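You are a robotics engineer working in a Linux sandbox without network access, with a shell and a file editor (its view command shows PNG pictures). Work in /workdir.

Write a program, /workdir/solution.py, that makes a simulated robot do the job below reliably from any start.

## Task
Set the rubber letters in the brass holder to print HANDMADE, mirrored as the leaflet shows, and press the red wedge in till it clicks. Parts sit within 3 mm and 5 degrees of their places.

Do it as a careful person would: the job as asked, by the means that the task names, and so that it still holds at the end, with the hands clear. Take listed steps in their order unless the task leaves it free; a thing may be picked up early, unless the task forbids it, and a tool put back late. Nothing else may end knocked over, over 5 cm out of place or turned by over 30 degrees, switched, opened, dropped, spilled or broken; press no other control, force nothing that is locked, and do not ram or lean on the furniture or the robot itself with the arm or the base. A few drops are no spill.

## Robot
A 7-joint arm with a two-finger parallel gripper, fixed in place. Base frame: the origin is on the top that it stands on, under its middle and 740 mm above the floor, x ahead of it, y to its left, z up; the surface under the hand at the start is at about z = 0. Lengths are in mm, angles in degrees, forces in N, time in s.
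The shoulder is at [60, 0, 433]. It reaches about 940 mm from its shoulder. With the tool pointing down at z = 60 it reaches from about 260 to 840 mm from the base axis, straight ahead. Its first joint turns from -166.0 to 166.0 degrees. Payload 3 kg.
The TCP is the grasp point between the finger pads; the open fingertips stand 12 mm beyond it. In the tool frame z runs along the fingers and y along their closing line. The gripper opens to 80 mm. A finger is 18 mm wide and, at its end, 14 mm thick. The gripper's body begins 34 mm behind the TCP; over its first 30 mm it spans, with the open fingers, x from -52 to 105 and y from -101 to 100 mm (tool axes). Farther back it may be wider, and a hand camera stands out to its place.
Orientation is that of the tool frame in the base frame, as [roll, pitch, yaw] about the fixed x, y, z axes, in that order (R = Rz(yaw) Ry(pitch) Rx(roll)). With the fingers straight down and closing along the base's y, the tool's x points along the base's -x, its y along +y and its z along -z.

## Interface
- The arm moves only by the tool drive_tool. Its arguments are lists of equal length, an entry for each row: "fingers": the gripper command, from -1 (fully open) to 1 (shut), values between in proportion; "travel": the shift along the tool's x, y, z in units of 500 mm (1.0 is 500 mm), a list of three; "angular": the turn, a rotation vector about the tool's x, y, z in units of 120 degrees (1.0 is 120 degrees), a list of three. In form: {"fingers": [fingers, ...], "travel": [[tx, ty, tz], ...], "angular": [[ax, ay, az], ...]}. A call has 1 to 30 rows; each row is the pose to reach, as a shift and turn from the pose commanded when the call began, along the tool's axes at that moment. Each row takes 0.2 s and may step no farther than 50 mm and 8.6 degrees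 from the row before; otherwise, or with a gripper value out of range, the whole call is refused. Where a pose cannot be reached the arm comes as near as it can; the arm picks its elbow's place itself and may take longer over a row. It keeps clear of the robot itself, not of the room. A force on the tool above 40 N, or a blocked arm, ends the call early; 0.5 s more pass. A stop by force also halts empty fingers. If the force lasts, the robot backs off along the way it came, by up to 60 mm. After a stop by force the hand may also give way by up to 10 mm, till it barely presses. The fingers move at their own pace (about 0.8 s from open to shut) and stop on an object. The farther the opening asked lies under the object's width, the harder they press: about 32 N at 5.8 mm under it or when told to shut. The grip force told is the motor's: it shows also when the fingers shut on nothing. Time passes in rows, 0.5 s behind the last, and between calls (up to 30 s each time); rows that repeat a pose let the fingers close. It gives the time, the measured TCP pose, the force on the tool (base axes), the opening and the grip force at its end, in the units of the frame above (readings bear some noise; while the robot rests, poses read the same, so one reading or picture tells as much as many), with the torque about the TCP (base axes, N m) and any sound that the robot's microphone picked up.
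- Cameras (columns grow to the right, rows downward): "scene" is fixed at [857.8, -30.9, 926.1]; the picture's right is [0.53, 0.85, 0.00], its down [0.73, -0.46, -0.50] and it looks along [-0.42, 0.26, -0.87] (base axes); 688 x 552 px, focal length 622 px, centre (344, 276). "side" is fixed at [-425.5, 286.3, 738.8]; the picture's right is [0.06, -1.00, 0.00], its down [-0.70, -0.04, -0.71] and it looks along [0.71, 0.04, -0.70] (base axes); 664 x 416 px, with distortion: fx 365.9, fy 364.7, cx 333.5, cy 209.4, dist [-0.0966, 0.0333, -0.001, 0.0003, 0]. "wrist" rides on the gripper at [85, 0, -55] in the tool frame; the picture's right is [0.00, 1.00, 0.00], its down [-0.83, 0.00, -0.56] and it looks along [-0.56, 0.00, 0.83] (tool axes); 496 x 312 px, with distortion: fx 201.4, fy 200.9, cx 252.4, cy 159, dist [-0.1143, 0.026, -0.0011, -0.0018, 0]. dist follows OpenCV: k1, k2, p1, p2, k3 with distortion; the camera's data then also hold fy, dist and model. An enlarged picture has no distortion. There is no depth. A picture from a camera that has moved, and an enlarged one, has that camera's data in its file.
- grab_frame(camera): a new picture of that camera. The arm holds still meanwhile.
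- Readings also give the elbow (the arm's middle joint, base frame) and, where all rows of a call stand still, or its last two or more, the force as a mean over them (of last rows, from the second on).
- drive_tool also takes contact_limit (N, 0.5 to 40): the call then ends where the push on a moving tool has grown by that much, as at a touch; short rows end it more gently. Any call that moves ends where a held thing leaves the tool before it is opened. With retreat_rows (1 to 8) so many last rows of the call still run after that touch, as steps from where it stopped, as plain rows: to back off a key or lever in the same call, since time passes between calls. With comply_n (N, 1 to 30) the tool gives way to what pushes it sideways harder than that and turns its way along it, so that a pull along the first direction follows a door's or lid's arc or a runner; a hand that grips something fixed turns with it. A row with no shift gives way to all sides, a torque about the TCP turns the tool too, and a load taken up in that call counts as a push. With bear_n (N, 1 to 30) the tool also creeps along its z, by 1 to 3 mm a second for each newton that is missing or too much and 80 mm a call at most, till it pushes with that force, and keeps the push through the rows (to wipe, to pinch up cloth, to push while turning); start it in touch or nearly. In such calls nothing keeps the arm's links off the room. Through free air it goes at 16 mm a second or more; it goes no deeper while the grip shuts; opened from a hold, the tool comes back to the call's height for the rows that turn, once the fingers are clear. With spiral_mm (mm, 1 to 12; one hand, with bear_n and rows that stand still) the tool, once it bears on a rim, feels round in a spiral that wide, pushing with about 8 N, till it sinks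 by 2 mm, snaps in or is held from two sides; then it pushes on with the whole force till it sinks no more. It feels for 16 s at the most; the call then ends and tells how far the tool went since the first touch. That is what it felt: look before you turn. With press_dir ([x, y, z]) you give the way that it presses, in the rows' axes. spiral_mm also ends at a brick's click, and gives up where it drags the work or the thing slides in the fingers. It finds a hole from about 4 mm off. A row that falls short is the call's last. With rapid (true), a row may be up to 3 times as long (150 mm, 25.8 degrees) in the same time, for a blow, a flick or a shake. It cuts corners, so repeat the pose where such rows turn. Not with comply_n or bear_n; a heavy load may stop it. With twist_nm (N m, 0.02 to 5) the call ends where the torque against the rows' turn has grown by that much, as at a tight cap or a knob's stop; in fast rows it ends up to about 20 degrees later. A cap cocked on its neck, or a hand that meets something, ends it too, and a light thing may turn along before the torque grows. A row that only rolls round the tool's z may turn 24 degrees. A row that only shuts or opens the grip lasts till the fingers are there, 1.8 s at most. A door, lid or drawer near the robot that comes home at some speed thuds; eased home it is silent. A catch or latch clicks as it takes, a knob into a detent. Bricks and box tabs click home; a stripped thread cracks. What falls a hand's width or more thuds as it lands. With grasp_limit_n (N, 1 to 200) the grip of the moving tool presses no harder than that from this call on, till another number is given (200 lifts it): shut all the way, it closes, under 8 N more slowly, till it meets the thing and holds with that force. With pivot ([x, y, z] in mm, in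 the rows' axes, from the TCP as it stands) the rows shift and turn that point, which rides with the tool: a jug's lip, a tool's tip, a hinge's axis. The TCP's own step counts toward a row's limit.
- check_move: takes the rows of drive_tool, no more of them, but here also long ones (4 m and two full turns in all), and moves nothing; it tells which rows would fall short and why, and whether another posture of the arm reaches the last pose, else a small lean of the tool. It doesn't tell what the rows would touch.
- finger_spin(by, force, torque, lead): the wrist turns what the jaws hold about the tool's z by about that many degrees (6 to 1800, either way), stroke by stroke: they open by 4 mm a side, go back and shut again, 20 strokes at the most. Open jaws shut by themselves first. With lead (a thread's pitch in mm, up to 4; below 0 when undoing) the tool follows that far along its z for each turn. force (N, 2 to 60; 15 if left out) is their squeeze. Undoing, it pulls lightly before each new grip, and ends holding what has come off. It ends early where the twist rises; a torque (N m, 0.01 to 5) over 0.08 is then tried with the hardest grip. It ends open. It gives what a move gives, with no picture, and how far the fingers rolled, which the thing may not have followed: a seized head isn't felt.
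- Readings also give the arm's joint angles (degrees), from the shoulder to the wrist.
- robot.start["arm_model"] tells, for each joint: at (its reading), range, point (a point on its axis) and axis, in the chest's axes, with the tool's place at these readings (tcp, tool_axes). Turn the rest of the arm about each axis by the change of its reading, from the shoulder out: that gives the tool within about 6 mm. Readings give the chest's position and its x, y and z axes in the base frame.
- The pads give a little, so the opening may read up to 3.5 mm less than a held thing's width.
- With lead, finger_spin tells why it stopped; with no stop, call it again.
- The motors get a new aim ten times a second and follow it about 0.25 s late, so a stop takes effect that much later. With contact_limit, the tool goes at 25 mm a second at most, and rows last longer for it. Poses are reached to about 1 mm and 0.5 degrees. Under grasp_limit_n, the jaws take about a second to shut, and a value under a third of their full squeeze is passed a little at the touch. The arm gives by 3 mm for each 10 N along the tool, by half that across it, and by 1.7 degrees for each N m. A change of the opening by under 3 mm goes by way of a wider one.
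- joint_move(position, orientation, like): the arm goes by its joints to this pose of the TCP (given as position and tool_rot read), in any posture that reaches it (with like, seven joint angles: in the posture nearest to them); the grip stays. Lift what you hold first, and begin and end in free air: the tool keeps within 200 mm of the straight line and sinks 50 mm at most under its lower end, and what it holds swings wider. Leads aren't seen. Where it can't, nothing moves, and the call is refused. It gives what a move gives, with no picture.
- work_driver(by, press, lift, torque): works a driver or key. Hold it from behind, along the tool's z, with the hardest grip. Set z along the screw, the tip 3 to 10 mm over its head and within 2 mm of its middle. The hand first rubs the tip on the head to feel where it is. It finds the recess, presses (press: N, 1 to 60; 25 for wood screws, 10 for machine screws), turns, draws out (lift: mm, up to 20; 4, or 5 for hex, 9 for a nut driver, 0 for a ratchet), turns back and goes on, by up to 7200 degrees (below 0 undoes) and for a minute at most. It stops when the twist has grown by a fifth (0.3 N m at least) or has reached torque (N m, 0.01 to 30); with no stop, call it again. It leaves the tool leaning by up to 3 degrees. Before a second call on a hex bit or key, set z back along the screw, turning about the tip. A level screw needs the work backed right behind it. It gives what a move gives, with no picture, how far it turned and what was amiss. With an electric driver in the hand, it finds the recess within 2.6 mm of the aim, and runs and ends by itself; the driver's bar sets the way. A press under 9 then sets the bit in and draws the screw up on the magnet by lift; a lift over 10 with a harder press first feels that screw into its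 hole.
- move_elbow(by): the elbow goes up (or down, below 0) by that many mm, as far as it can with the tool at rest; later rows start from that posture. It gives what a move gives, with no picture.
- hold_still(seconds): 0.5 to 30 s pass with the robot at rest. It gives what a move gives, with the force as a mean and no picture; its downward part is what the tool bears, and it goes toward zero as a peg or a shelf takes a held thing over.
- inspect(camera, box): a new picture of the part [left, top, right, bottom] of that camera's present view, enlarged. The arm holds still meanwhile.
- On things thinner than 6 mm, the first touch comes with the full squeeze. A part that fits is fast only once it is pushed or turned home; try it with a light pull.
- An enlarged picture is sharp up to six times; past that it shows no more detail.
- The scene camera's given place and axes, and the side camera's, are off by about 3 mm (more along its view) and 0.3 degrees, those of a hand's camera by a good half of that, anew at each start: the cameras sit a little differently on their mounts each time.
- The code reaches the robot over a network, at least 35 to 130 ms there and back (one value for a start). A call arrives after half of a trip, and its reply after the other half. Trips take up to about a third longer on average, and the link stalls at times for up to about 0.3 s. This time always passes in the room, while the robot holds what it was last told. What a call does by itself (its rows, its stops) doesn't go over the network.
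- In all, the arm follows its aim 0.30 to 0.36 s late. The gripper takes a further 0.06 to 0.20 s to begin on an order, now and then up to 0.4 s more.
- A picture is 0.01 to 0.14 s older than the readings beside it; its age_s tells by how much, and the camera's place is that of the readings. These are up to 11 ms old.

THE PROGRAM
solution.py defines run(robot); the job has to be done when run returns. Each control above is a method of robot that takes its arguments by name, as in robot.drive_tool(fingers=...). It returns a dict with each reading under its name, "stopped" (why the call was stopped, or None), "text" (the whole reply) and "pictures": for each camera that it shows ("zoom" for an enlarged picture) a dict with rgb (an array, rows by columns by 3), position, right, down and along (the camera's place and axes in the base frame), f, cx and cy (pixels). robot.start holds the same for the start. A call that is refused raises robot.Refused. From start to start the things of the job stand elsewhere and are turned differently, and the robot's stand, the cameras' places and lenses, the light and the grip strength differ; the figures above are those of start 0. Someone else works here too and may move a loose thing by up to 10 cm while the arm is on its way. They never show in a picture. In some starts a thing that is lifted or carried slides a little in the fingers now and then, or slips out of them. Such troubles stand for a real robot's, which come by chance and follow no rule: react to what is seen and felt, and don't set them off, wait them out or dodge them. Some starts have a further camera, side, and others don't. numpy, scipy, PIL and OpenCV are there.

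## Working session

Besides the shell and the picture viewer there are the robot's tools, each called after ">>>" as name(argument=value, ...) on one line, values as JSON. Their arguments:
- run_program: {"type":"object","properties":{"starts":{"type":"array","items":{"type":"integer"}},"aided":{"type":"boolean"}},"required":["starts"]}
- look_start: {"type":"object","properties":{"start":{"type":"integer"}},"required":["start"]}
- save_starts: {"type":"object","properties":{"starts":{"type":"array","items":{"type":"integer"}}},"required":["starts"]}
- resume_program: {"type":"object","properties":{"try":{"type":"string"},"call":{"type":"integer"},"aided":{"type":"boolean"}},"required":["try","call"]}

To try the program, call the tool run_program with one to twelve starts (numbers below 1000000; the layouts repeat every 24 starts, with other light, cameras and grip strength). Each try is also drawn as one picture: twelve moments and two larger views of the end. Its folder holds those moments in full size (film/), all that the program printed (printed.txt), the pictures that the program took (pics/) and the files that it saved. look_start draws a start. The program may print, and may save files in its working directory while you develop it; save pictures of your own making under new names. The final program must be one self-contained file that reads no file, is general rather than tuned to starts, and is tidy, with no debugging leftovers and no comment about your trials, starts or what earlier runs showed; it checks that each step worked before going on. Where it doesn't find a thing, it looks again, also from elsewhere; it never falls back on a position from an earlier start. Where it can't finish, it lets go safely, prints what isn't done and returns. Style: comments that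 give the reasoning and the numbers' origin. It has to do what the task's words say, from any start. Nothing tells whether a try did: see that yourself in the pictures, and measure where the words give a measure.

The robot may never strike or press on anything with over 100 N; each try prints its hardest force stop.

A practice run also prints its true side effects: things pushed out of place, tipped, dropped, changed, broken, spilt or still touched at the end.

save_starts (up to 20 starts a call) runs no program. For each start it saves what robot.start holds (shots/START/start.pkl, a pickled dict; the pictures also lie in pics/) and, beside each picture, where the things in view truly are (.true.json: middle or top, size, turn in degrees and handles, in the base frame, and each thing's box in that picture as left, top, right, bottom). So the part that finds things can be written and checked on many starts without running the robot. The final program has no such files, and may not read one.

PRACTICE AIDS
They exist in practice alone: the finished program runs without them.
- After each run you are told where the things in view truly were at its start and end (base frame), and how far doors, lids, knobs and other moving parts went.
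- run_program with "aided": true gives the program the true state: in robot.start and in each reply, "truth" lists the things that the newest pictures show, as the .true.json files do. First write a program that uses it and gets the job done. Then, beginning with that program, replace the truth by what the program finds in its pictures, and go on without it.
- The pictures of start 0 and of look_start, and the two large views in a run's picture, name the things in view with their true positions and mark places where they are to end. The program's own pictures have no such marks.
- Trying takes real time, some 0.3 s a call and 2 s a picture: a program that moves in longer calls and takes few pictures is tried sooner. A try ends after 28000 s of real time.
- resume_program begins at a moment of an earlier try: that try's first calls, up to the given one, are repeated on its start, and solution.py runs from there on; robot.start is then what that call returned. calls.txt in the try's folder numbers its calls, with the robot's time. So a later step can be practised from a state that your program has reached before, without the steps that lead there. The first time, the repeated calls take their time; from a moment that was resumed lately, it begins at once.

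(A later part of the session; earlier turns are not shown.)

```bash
        spots = spots[(length((spots - self.arm.kinematics.points[0])[:, :2]) < 900)
                      & (gap_to(PLATE, spots + 75 * UP) > -10) & (gap_to(self.room.sheet, spots) > 8)]
        for elevations in ((75, 60, 45), (42, 55)):
            unseen = spots
            while len(unseen) and not done():
                crowd = (length(unseen[:, None] - unseen) < 150).sum(1)
                aim = unseen[np.argmax(crowd - length(unseen - near) / 9)]
                seen = length(unseen - aim) < 60
                if self.arm.look_from(aim, 330, elevations):
                    view = self.look(pieces)
                    seen |= (view.shows(unseen, 15) & (length(unseen - view.eye) < 520)
                             & ~hidden(view.screens, view.eye, unseen, 8))
                unseen = unseen[~seen]
        return done()

    def clear_doubts(self, done):
        """Looks closely at what wasn't made out, from up to three sides."""
        for at in list(self.doubts):
            for azimuth in (0, 120, 240):
                if done() or all(length(at - other) > 25 for other in self.doubts):
                    break
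                if self.arm.look_from(at, 200, (65, 50), range(azimuth - 40, azimuth + 41, 20)):
                    self.look()

    def search_holder(self):
        """Looks for a piece that fell into or onto the holder, where its tint doesn't give it away."""
        facing = heading(self.holder[:3, 0])
        if not self.arm.look_from(self.holder[:3, 3] + 20 * UP, 220, (60, 45),
                                  [facing + side + off for side in (90, 270) for off in (-25, 0, 25)]):
            return
        self.track_holder(self.look())
        doubts = list(self.doubts)
        for x in range(-80, 100, 27):
            filled = any(length(apply(self.holder, (x, 0, 27)) - piece.centre) < 11 for piece in self.placed)
            self.examine(apply(self.holder, (x, 0, 55 if filled else 28)), 20, (45,) if filled else (9, 25))
        self.doubts = doubts
E
cat > src/70_plan.py <<'E'

# ---------------------------------------------------------------------------------------------
# Choosing grips and places
# ---------------------------------------------------------------------------------------------

PAD = np.mgrid[-8:9:2.0, 0:1, -7:12:2.0].reshape(3, -1).T  # the pad's face, in cells of 4 mm2
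PLAY = 12  # the fingers open by this much more than a piece is wide
LOW, HIGH = 28, 72  # the fingers are clear of a piece 28 mm back; at 72 mm all is clear of the parts

# A way leads from a pose into free air: shifts from that pose, and the posture at the last of them.
Way = collections.namedtuple("Way", "shifts joints")
Grip = collections.namedtuple("Grip", "held width way askew")
Place = collections.namedtuple("Place", "pose way in_slot")


def grips(piece, skews):
    """Ways to hold a piece, for each closing line: its width, and tool poses with tilts and costs.

    The fingers close across two faces, or askew to them, and the hand tilts about the closing line.
    """
    shape, up = piece.shape, piece.pose[2, :3]
    faces, axes = ConvexHull(shape.vertices).equations, np.vstack([np.eye(3), -np.eye(3)])
    for across in axes[np.abs(axes @ up) < 0.6]:
        down = min(axes[axes @ across == 0], key=lambda axis: axis @ up)
        square = pose(rot=np.c_[np.cross(across, down), across, down])
        half = np.abs(square[:3, :3].T @ shape.half)
        offsets = [(u, 0, w - half[2]) for u in (0, 2, -2, 4, -4, 6, -6, 9, -9, 12, -12, 15, -15)
                   for w in range(-7, 8, 2) if abs(u) < half[0]]
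        tilts = np.repeat([-40, -30, -20, -10, 0, 10, 20, 30, 40, 45, 50], len(offsets))
        tools = np.tile(np.eye(4), (len(tilts), 1, 1))
        tools[:, :3, :3] = Rotation.from_rotvec(np.outer(tilts, (0, 1, 0)), degrees=True).as_matrix()
        tools[:, :3, 3] = np.resize(offsets, (len(tilts), 3))
        sides = shape.vertices @ across
        pads = [riding(square @ tools, PAD + (0, y, 0)) for y in (sides.min() + 0.5, sides.max() - 0.5)]
        area = 4.0 * np.all([(pad @ faces[:, :3].T + faces[:, 3] < 0).all(-1) for pad in pads], 0).sum(1)
        # The hand's body and its camera must not touch the piece either.
        good = (area > 60) & (least_gap(riding(square @ tools, HAND[HAND[:, 2] > -61]),
                                        [(np.eye(4), shape.half)]) > 6)
        costs = 4000 / area[good] + 0.2 * np.abs(tilts[good]) + 0.2 * np.abs(tools[good, 0, 3])
        for skew in skews:
            frame = square @ turn("z", skew)
            width = 2 * np.abs(frame[:3, 1]) @ shape.half
            yield width, piece.pose @ frame @ tools[good], tilts[good], costs + 0.3 * abs(skew)


def resting(shape, rest, at=np.zeros(3), yaw=0.0):
    """The pose of a shape that rests on the bench."""
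    return pose(at * (1, 1, 0) - UP * apply(rest, shape.vertices)[:, 2].min()) @ turn("z", yaw) @ rest


def rests_for(piece):
    """The rests to set a piece down in: upright if the grip allows; else lying, for another go.

    The wedge stands on a narrow tip and falls over at 4 degrees to its slope, but only at 15 to
    its flat side, so it is set down leaning that way.
    """
    if piece.shape is WEDGE:
        return [turn("y", -4)], [rest for rest, _ in RESTS[WEDGE][1:]]
    return [np.eye(4)], [turn("y", 90) @ turn("z", roll) for roll in range(0, 360, 90)] + [turn("y", 180)]


def present_rest(piece):
    """The turn that a piece has now, as a rest."""
    return pose(rot=piece.pose[:3, :3])


class Planner:
    """Weighs grips and places by how much room they leave. All costs are on one scale."""

    def __init__(self, bench):
        self.bench, self.arm, self.room = bench, bench.arm, bench.room
        self.kinematics = self.arm.kinematics

    def crowding(self, tools, openings, obstacles, level=0.0, least=1.5, anywhere=False):
        """A cost for each tool pose for being near things; infinite under the least gap.

        Where the bench isn't known to be bare there may be a board, with rims up to 18 mm.
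        """
        tools = np.reshape(tools, (-1, 4, 4))
        fingers = riding(tools, np.vstack([finger_points(opening) for opening in openings]))
        hand = riding(tools, HAND)
        heights = hand[..., 2].copy()
        if not anywhere:
            low = heights < 40
            heights[low] -= 18 * ~self.bench.is_bare(hand[low])
            obstacles = obstacles + STAND + self.room.walls
        finger_gap = np.minimum(least_gap(fingers, obstacles), fingers[..., 2].min(1) - level)
        # The hand's points are far enough apart for a corner to reach 3 mm between them.
        hand_gap = np.minimum(least_gap(hand, obstacles) - 3, heights.min(1))
        free = (finger_gap > least) & (hand_gap > least)
        return np.where(free, 20 / np.maximum(finger_gap, 0.1) + 60 / np.maximum(hand_gap, 0.1), np.inf)

    def way_out(self, tool, joints, width, obstacles, piece_box, held):
        """A way from a tool pose into free air, both with open fingers and with the piece; or None.

        It is straight up if it can be; next to the plate it first leads back and away from that.
        """
        load = apply(held, skin(-piece_box[1], piece_box[1], 7))
        lowest = apply(tool, np.vstack([HAND, finger_points(width), load]))[:, 2].min()
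        across, back, at = tool[:3, 1], -tool[:3, 2], tool[:3, 3] * (1, 1, 0) + 90 * UP
        away = np.array([gap_to(PLATE, at + step) - gap_to(PLATE, at - step) for step in np.eye(3)]) * (1, 1, 0)
        for first, aside in itertools.product((UP, back, back * (1, 1, 0) + 0.2 * UP), (0, 50, 100)):
            first = first - across * (first @ across)
            shifts = [LOW * first / length(first)]
            shifts += [shifts[0] + aside * away / (length(away) + 1e-9)] * (aside > 0)
            shifts += [shifts[-1] + UP * max(HIGH - lowest - shifts[-1][2], 15)]
            line = np.vstack([np.linspace(a, b, 6) for a, b in zip([np.zeros(3)] + shifts, shifts)])
            tools = np.array([pose(step) @ tool for step in line])
            if (np.isinf(self.crowding(tools, [width + PLAY], obstacles + [piece_box], least=0.2)).any()
                    or least_gap(riding(tools, load), obstacles + STAND + self.room.walls)[1:].min() < -2.5):
                continue
            postures, reached = self.kinematics.follow(tools, joints, 20)
            if (reached.all() and np.abs(np.diff(postures, axis=0)).max() < 20
                    and self.room.arm_gap(postures).min() > 5):
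                return Way(shifts, postures[-1])
        return None

    def slot_place(self, piece, held, width, slot, least):
        """The slot as a place for a piece held so, or None. It is entered from straight above."""
        target, obstacles = self.bench.holder @ slot, self.bench.obstacles(piece)
        tool = target @ inverse(held)
        if abs(held[1, 1]) < 0.98 or np.isinf(self.crowding(tool, [width, width + PLAY], obstacles, least=least)[0]):
            return None
        joints, reached = self.kinematics.solve(tool)
        way = reached[0] and self.way_out(tool, joints[0], width, obstacles, (target, piece.shape.half), held)
        return Place(target, way, True) if way and length(way.shifts[-1][:2]) < 1 else None

    def spots(self, piece):
        """Bare spots where the hand can work from all sides, those on the piece's way first."""
        room = cv2.distanceTransform(self.bench.bare.astype(np.uint8), cv2.DIST_L2, 5) * self.bench.CELL
        spots = self.bench.cells[::7, ::7][room[::7, ::7] > 20]
        reach = length((spots - self.kinematics.points[0])[:, :2])
        good = (reach > 360) & (reach < 740) & self.room.on_bench(spots, 60)
        good &= least_gap(spots[:, None] + 10 * UP, self.bench.obstacles(piece), 100.0) > 55
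        good &= least_gap(spots[:, None] + 90 * UP, STAND + self.room.walls, 200.0) > 135
        spots = spots[good]
        return spots[np.argsort(length(spots - piece.centre) + length(spots - self.bench.holder[:3, 3]))][:60]

    def bench_place(self, piece, held, width, rest, joints, least):
        """A bare spot to set a piece down in a rest, or None."""
        if np.isinf(self.crowding(resting(piece.shape, rest) @ inverse(held), [width], [], 0, least, True)[0]):
            return None
        spots, obstacles = self.spots(piece), self.bench.obstacles(piece)
        for group in np.array_split(spots, 3) if len(spots) > 2 else []:
            targets = np.array([resting(piece.shape, rest, at, yaw) for at in group for yaw in range(0, 360, 24)])
            costs = self.crowding(targets @ inverse(held), [width + PLAY], obstacles, least=least)
            targets, costs = targets[np.isfinite(costs)], costs[np.isfinite(costs)]
            if not len(targets):
                continue
            tools = targets @ inverse(held)
            postures, reached = self.kinematics.solve(tools)
            costs += self.kinematics.strain(postures) + 0.1 * length(postures - joints)
            for i in [i for i in np.argsort(costs) if reached[i]][:5]:
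                way = self.way_out(tools[i], postures[i], width, obstacles, (targets[i], piece.shape.half), held)
                if way:
                    return Place(targets[i], way, False)
        return None

    def place(self, piece, grip, slot):
        """Where the piece in the hand goes: to its slot, or else down on the bench; None if nowhere."""
        upright, lying = rests_for(piece)
        place = slot is not None and not grip.askew and self.slot_place(piece, grip.held, grip.width, slot, 0.2)
        lying.sort(key=lambda rest: abs(rest[2, :3] @ piece.pose[2, :3]) if piece.pose[2, 2] < -0.7
                   else -rest[2, :3] @ piece.pose[2, :3])
        for rest in [present_rest(piece)] if grip.askew else upright + lying:
            place = place or self.bench_place(piece, grip.held, grip.width, rest, self.arm.joints, 0.5)
        return place or None

    def grip(self, piece, slot):
        """The best grip for the farthest aim that a piece can be taken to in one go, or None."""
        obstacles = self.bench.obstacles(piece)
        upright, lying = rests_for(piece)
        aims = [[None]] * (slot is not None) + [upright, lying[:-1] if piece.shape is LETTER else lying]
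        for skews, aims in (((0,), aims + [[present_rest(piece)]]),
                            ((15, -15, 30, -30, 45), [[present_rest(piece)]])):
            lines = []
            for width, tools, tilts, costs in grips(piece, skews):
                costs = costs + self.crowding(tools, [width, width + PLAY], obstacles, piece.level)
                free = np.isfinite(costs)
                if free.any():
                    lines.append((width, tools[free], tilts[free], costs[free]))
            for rests in aims:
                grip = self.grip_for(piece, lines, rests, slot, skews != (0,))
                if grip:
                    return grip
        return None

    def grip_for(self, piece, lines, rests, slot, askew):
        """The best of these grips that also fits at one of the rests; no rest stands for the slot."""
        obstacles, options = self.bench.obstacles(piece), []
        for (width, tools, tilts, costs), rest in itertools.product(lines, rests):
            target = self.bench.holder @ slot if rest is None else resting(piece.shape, rest)
            ends = target @ inverse(piece.pose) @ tools
            if abs(ends[0, 2, 1]) > 0.6 or (rest is None and abs(ends[0, :3, 1] @ target[:3, 1]) < 0.98):
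                continue
            costs = costs + (self.crowding(ends, [width, width + PLAY], obstacles) if rest is None else
                             self.crowding(ends, [width], [], anywhere=True))
            for tilt in np.unique(tilts[np.isfinite(costs)]):
                i = np.argmin(np.where(tilts == tilt, costs, np.inf))
                options.append((costs[i], width, tools[i], ends[i], rest))
        if not options:
            return None
        costs, _, tools, ends, _ = zip(*options)
        postures, reached = self.kinematics.solve(tools)
        costs = costs + self.kinematics.strain(postures) + 0.02 * length(postures - self.arm.joints)
        if rests[0] is None:
            finals, there = self.kinematics.solve(ends)
            costs, reached = costs + self.kinematics.strain(finals), reached & there
        for i in [i for i in np.argsort(costs) if reached[i]][:12]:
            _, width, tool, _, rest = options[i]
            held = inverse(tool) @ piece.pose
            way = self.way_out(tool, postures[i], width, obstacles, piece.box, held)
            if way and (self.slot_place(piece, held, width, slot, 1.5) if rest is None else
                        self.bench_place(piece, held, width, rest, way.joints, 1.5)):
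                return Grip(held, width, way, askew)
        return None
E
sed -i 's/^import copy$/import collections\nimport copy/' src/10_base.py
cat > dev/t_plan.py <<'E'
from lib import *
from table import TABLE
class R:
    class Refused(Exception): pass
def world(s):
    r=R(); r.start=start(s); a=Arm(r); L=np.array(TABLE[s][1]); a.room=Room(a.kinematics,L); b=Bench(a); th=TABLE[s][2]
    b.holder=pose(np.array(th[0][1])*(1,1,0))@turn('z',th[0][2]); b.bare[:]=True
    for t in truth(s):
        if 'board' in t['name']:
            B=box(pose(t['centre'])@turn('z',t['yaw']),-np.array(t['size'])/2,np.array(t['size'])/2); b.bare&=gap_to(B,b.cells)>9
    for t in th[1:]:
        p=Piece.__new__(Piece); p.shape=WEDGE if 'wedge' in t[0] else LETTER; p.name=t[0][-1].upper() if p.shape is LETTER else 'wedge'
        p.pose=pose(t[1])@turn('z',t[2])@turn('y',{0:0,90:-90,76:75}[t[3]]); p.t=t; b.loose.append(p)
    for B in b.boxes(): b.bare&=gap_to(B,b.cells)>15
    return a,b
if __name__=='__main__':
  for s in eval(sys.argv[1]):
    a,b=world(s); P=Planner(b); out=[]; t0=time.time()
    for (name,slot),p in zip(STEPS,list(b.loose)):
        txt=name[0]+('~' if p.t[3] else '')+':'
        for k in range(4):
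            g=P.grip(p,slot)
            if not g: txt+='NOGRIP'; break
            tool=p.pose@inverse(g.held); a.reply=dict(a.reply); a.reply['joint angles']=g.way.joints
            pl=P.place(p,g,slot)
            txt+='%s%+.0f%s%s'%('xyz'[np.abs(g.held[1,:3]).argmax()],np.degrees(np.arcsin(tool[2,0])),'K' if g.askew else '','/' if length(g.way.shifts[-1][:2])>1 else '')
            if not pl: txt+='NOPLACE'; break
            if pl.in_slot: break
            txt+='>(%.0f)'%length(pl.pose[:3,3]-p.centre); p.pose=pl.pose
        p.pose=b.holder@slot; b.loose.remove(p); b.placed.append(p); out.append(txt)
    print(s,' '.join(out),'%.0fs'%(time.time()-t0),flush=True)
E
cd dev; export OMP_NUM_THREADS=1 OPENBLAS_NUM_THREADS=1; (python3 t_plan.py "range(0,12)" > /tmp/p1.txt 2>&1 &) ; timeout 560 python3 t_plan.py "range(12,24)" >/tmp/p2.txt 2>&1; cat /tmp/p1.txt /tmp/p2.txt
```

```text
0 E:y+0 D:y+0 A:y+0 M:y+30 D~:NOGRIP N:y+0>(264)y+0>(0)y+0>(0)y+0>(0) A:y+20 H:y+10 w:y+10 144s
1 E:y+10/ D:y+0 A:y+0 M:y+0/ D:y+0 N:y+0 A:y+10 H:y+0 w:y+0 62s
2 E:x+30>(405)y+0 D:y+0 A~:y-30>(177)y+0 M:y+0 D:y+0 N:y+30 A:y+0/ H:y-10 w:y-10 84s
3 E:y+40 D:y+0 A:y-10 M:y+0 D:y+0 N:y-10 A:y+0 H:NOGRIP w~:y+20>(106)y+0>(0)y+0>(0)y+0>(0) 102s
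4 E:y+0 D:y+0 A:y+0 M:y+0 D:y+20 N:y+0 A:y+0 H:y+0 w:y+30 71s
5 E:y+0 D:y+0 A:y+0 M:y+0 D:y+0 N:y+0 A:y+0 H~:y-30>(141)y+0 w:x+30>(155)y+4 75s
12 E:y+0 D:y+0 A:y-20 M:y+20 D:y+0 N:y+0 A:y-10 H:y+0 w~:y-15>(218)y+4 59s
13 E:y+30 D:y+40K>(140)y+0 A~:y-20>(107)y-0>(0)y-0>(0)y-0>(0) M:y+0 D:y+0 N:y+0 A:y+0 H:y+0 w:y+0 132s
14 E:y+0 D:y+0 A:NOGRIP M:y+0 D:y+0 N:y+0 A:y+10 H:x-10>(82)y+0 w:y+0 76s
15 E:y+20 D:y+0 A:y+0 M:y-20 D:y+30/ N:y+0 A:y-10 H:y-10 w:y-10 58s
16 E:y+0 D:y+0 A:y+0 M:y+0 D:y+0 N:y+0 A:NOGRIP H:NOGRIP w:y+20 129s
17 E:y+0 D:y+0 A:y+0 M~:y-30>(262)y+0 D:x+30>(214)y+0 N:y+30 A:y+0 H:y+0 w:y+0 65s
```

```bash
cd /workdir; ls -la src dev; wc -l src/*; cat src/10_base.py src/20_leaflet.py
```

```text
dev:
total 116
drwxr-xr-x  2 agent agent  4096 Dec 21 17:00 .
drwxr-xr-x 10 agent agent  4096 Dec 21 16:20 ..
-rwxr-xr-x  1 agent agent   174 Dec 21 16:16 build.sh
-rw-r--r--  1 agent agent  2912 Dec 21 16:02 kin0.py
-rw-r--r--  1 agent agent  4010 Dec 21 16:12 leaf.pkl
-rw-r--r--  1 agent agent  1093 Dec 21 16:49 lib.py
-rw-r--r--  1 agent agent   814 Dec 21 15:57 mont.py
-rw-r--r--  1 agent agent   770 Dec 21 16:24 mounts.pkl
-rw-r--r--  1 agent agent   852 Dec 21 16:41 t_d5.py
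-rw-r--r--  1 agent agent   913 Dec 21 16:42 t_d6.py
-rw-r--r--  1 agent agent   724 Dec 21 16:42 t_d7.py
-rw-r--r--  1 agent agent  1653 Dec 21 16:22 t_dims.py
-rw-r--r--  1 agent agent   872 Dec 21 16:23 t_dims2.py
-rw-r--r--  1 agent agent  1336 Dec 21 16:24 t_dims3.py
-rw-r--r--  1 agent agent  1931 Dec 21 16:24 t_dims4.py
-rw-r--r--  1 agent agent   828 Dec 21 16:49 t_find.py
-rw-r--r--  1 agent agent   550 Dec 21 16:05 t_leaf.py
-rw-r--r--  1 agent agent  1728 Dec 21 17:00 t_plan.py
-rw-r--r--  1 agent agent   670 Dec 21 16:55 t_sheet.py
-rw-r--r--  1 agent agent 18372 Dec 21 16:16 table.py
-rw-r--r--  1 agent agent  1479 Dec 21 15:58 u.py
-rw-r--r--  1 agent agent  3219 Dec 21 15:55 x0.py
-rw-r--r--  1 agent agent  1643 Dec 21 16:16 x1.py
-rw-r--r--  1 agent agent  5057 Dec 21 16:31 x2.py

src:
total 92
drwxr-xr-x  2 agent agent  4096 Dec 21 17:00 .
drwxr-xr-x 10 agent agent  4096 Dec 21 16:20 ..
-rw-r--r--  1 agent agent  6126 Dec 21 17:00 10_base.py
-rw-r--r--  1 agent agent  4096 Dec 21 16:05 20_leaflet.py
-rw-r--r--  1 agent agent 10515 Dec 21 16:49 30_fit.py
-rw-r--r--  1 agent agent 11270 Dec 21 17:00 40_parts.py
-rw-r--r--  1 agent agent 18383 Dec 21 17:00 50_arm.py
-rw-r--r--  1 agent agent 11857 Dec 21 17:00 60_bench.py
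-rw-r--r--  1 agent agent 12819 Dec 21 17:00 70_plan.py
  169 src/10_base.py
   71 src/20_leaflet.py
  195 src/30_fit.py
  212 src/40_parts.py
  351 src/50_arm.py
  221 src/60_bench.py
  216 src/70_plan.py
 1435 total
"""Sets the rubber letters in the brass holder to print HANDMADE and locks them with the wedge.

Lengths are in mm, angles in degrees, forces in N. A pose is a 4 x 4 matrix into the base frame.
"""
import collections
import copy
import itertools

import cv2
import numpy as np
from scipy.optimize import minimize
from scipy.spatial import ConvexHull
from scipy.spatial.transform import Rotation


# ---------------------------------------------------------------------------------------------
# Poses and pictures
# ---------------------------------------------------------------------------------------------

UP = np.array([0.0, 0.0, 1.0])


def pose(at=(0, 0, 0), rot=None):
    out = np.eye(4)
    out[:3, 3] = at
    if rot is not None:
        out[:3, :3] = rot
    return out


def shift(x=0.0, y=0.0, z=0.0):
    return pose((x, y, z))


def turn(axis, angle):
    return pose(rot=Rotation.from_euler(axis, angle, degrees=True).as_matrix())


def nudge(step):
    """The pose of a small step: three shifts and a rotation vector."""
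    return pose(step[:3], Rotation.from_rotvec(step[3:6], degrees=True).as_matrix())


def step_of(T):
    return np.r_[T[:3, 3], Rotation.from_matrix(T[:3, :3]).as_rotvec(degrees=True)]


def inverse(T):
    return pose(-T[:3, :3].T @ T[:3, 3], T[:3, :3].T)


def apply(T, points):
    return np.asarray(points, float) @ T[:3, :3].T + T[:3, 3]


def heading(vector):
    return np.degrees(np.arctan2(vector[1], vector[0]))


def length(vector):
    return np.linalg.norm(vector, axis=-1)


def apart(A, B):
    """Distance and angle between two poses."""
    step = step_of(inverse(A) @ B)
    return length(step[:3]), length(step[3:])


def corners(low, high):
    return np.array(list(itertools.product(*zip(low, high))), float)


def box(frame, low, high):
    """A box: the pose of its middle and its half sizes."""
    low, high = np.array(low, float), np.array(high, float)
    return frame @ pose((low + high) / 2), (high - low) / 2


def moved(T, boxes):
    return [(T @ middle, half) for middle, half in boxes]


def gap_to(obstacle, points):
    """Distance of points from a box, below 0 inside it."""
    middle, half = obstacle
    over = np.abs((points - middle[:3, 3]) @ middle[:3, :3]) - half
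    return length(np.maximum(over, 0)) + np.minimum(over.max(-1), 0)


def hidden(boxes, eye, points, grow=-0.4):
    """Whether a box, grown by that much, is between an eye and each point."""
    blocked = np.zeros(np.broadcast(eye, points).shape[:-1], bool)
    for middle, half in boxes:
        begin, end = apply(inverse(middle), eye), apply(inverse(middle), points)
        cuts = [(side * (half + grow) - begin) / (end - begin + 1e-9) for side in (-1, 1)]
        blocked |= np.minimum(*cuts).max(-1).clip(0) < np.maximum(*cuts).min(-1).clip(None, 1)
    return blocked


def sample(image, pixels):
    """Bilinear values of an image at an array of pixels, shaped (rows, columns, 2)."""
    pixels = np.clip(pixels, -1e4, 1e4).astype(np.float32)
    return cv2.remap(image, pixels, None, cv2.INTER_LINEAR, borderMode=cv2.BORDER_REPLICATE)


def blur(image, sigma):
    return cv2.GaussianBlur(image, (0, 0), sigma)


class View:
    """A picture as a pinhole camera would take it, with the camera's pose."""

    def __init__(self, picture, mount=None):
        axes = np.array([picture["right"], picture["down"], picture["along"]], float).T
        self.told = pose(picture["position"], Rotation.from_matrix(axes).as_matrix())
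        self.pose = self.told if mount is None else self.told @ mount
        self.K = np.array([[picture["f"], 0, picture["cx"]],
                           [0, picture.get("fy") or picture["f"], picture["cy"]], [0, 0, 1]], float)
        self.dist = np.array(picture["dist"] if picture.get("dist") is not None else np.zeros(5))
        rgb = np.ascontiguousarray(picture["rgb"][..., :3])
        if self.dist.any():
            rgb = cv2.undistort(rgb, self.K, self.dist)
        self.rgb = rgb.astype(np.float32)
        self.size = np.array(rgb.shape[1::-1])
        self.screens = []  # boxes that were in the way when it was taken

    @property
    def eye(self):
        return self.pose[:3, 3]

    def depth(self, points):
        return apply(inverse(self.pose), points)[..., 2]

    def scale(self, point):
        """Pixels for each mm at that point."""
        return self.K[0, 0] / max(self.depth(point), 1.0)

    def project(self, points):
        rays = apply(inverse(self.pose), points) @ self.K.T
        return rays[..., :2] / np.maximum(rays[..., 2:], 1e-3)

    def shows(self, points, border=0):
        pixels = self.project(points)
        return ((pixels >= border) & (pixels <= self.size - 1 - border)).all(-1) & (self.depth(points) > 1)

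    def on_plane(self, pixels, point, normal=UP):
        """Where the rays through these pixels meet a plane that faces the camera."""
        pixels = np.asarray(pixels, float)
        rays = np.concatenate([pixels, np.ones_like(pixels[..., :1])], -1)
        rays = rays @ np.linalg.inv(self.K).T @ self.pose[:3, :3].T
        return self.eye + rays * ((point - self.eye) @ normal) / np.minimum(rays @ normal, -1e-6)[..., None]

    def around(self, point, scale, half):
        """The square of the view round a point, at that many pixels for each mm; black beyond its edges."""
        zoom = scale / self.scale(point)
        warp = np.c_[np.eye(2) * zoom, half - zoom * self.project(point)]
        part = copy.copy(self)
        part.K, part.size = np.vstack([warp, (0, 0, 1)]) @ self.K, np.full(2, 2 * half + 1)
        part.rgb = cv2.warpAffine(blur(self.rgb, 0.4 / zoom), warp, (2 * half + 1,) * 2)
        return part

    def flatten(self, image, plane, cell, size, border=cv2.BORDER_REPLICATE):
        """An image of this view, resampled in cells on the xy plane of a pose, from its origin."""
        local = inverse(self.pose) @ plane
        warp = self.K @ np.c_[local[:3, :2] * cell, local[:3, 3]]
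        return cv2.warpPerspective(image, warp, size, flags=cv2.INTER_LINEAR | cv2.WARP_INVERSE_MAP,
                                   borderMode=border)


# ---------------------------------------------------------------------------------------------
# The leaflet: it is the one tall thing among the parts, and it tells how the bench runs
# ---------------------------------------------------------------------------------------------

# Its frame: the origin is the middle of its lower edge, x runs along it, y points to the wall.
# The sheet is an A3 page that leans back at 62 degrees on a stand 193 mm deep.
SHEET_WIDTH, SHEET_HEIGHT, SHEET_SLOPE, STAND_DEPTH = 420, 297, 62, 193
# The title and the twelve drawings as strokes on the sheet, as measured on rectified pictures.
SHEET_STROKES = [(-182, 284, -20, 284), (-181, 227, -114, 213), (-49, 208, -8, 201), (41, 210, 92, 201),
                 (132, 212, 191, 202), (-180, 128, -110, 115), (-88, 129, -12, 116), (13, 129, 79, 117),
                 (113, 129, 170, 119), (-191, 41, -142, 32), (-90, 41, -51, 34), (16, 56, 84, 44),
                 (115, 45, 185, 45)]


def sheet_pattern(cell):
    """How much darker than its surroundings each cell of the sheet is."""
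    ink = np.zeros((SHEET_HEIGHT, SHEET_WIDTH), np.float32)
    for u0, v0, u1, v1 in SHEET_STROKES:
        cv2.line(ink, (u0 + SHEET_WIDTH // 2, v0), (u1 + SHEET_WIDTH // 2, v1), 1.0, 22)
    ink = blur(ink, 0.6 * cell) - blur(ink, 25)
    ink = ink[cell:-cell:cell, cell:-cell:cell]
    return ink - ink.mean()


def sheet_match(view, blue, frame, pattern, cell, slide=0):
    """Correlation of a view with the sheet, for each cell that the frame may slide along its x."""
    plane = frame @ turn("x", SHEET_SLOPE) @ shift(cell - SHEET_WIDTH / 2 - slide * cell, cell)
    if apply(inverse(plane), view.eye)[2] < 40:
        return np.zeros(2 * slide + 1)
    flat = view.flatten(blue, plane, cell, (pattern.shape[1] + 2 * slide, pattern.shape[0]),
                        cv2.BORDER_CONSTANT)
    along = apply(plane, np.outer(np.arange(flat.shape[1]), (cell, 0, 0)) + (0, SHEET_HEIGHT / 2, 0))
    seen = ((flat > 2.5) & (view.depth(along) > 60)).astype(np.float32)
    around = blur(flat * seen, 25 / cell) / (blur(seen, 25 / cell) + 1e-3)
    ink = np.clip(around - flat, -0.2, 0.4) * seen
    # The floor under the energy keeps a bare wall from matching by its noise.
    energy = np.convolve((ink * ink).sum(0), np.ones(pattern.shape[1]), "valid") + 0.003 * pattern.size
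    return cv2.matchTemplate(ink, pattern, cv2.TM_CCORR)[0] / np.sqrt(energy * (pattern ** 2).sum())


def locate_leaflet(views, guess=None):
    """The leaflet's frame and the best correlation that a view has with it."""
    blues = [blur(np.log(view.rgb[..., 2] + 15), 1.2) for view in views]

    def refine(frame, cell):
        pattern = sheet_pattern(cell)

        def matches(step):
            moved = frame @ shift(*step[:2]) @ turn("z", step[2])
            return np.array([sheet_match(v, b, moved, pattern, cell)[0] for v, b in zip(views, blues)])

        found = minimize(lambda step: -(np.maximum(matches(step), 0) ** 2).sum(), np.zeros(3),
                         method="Nelder-Mead",
                         options=dict(initial_simplex=np.vstack([np.zeros(3), np.diag([8, 8, 2.0])]),
                                      xatol=0.3, fatol=1e-3))
        return -found.fun, frame @ shift(*found.x[:2]) @ turn("z", found.x[2]), matches(found.x).max()

    guesses = [guess]
    if guess is None:
        # It faces the robot from within the arm's reach; every such place is tried in coarse steps.
        cell, slide, tried = 12, 70, []
        pattern = sheet_pattern(cell)
        for yaw, away in itertools.product(range(0, 360, 4), range(200, 860, 14)):
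            frame = turn("z", yaw) @ shift(y=away)
            score = sum(np.maximum(sheet_match(v, b, frame, pattern, cell, slide), 0) ** 2
                        for v, b in zip(views, blues))
            tried.append((score.max(), frame @ shift((score.argmax() - slide) * cell)))
        guesses = [frame for _, frame in sorted(tried, key=lambda entry: -entry[0])[:6]]
    return max((refine(frame, 6) for frame in guesses), key=lambda entry: entry[0])[1:]
```

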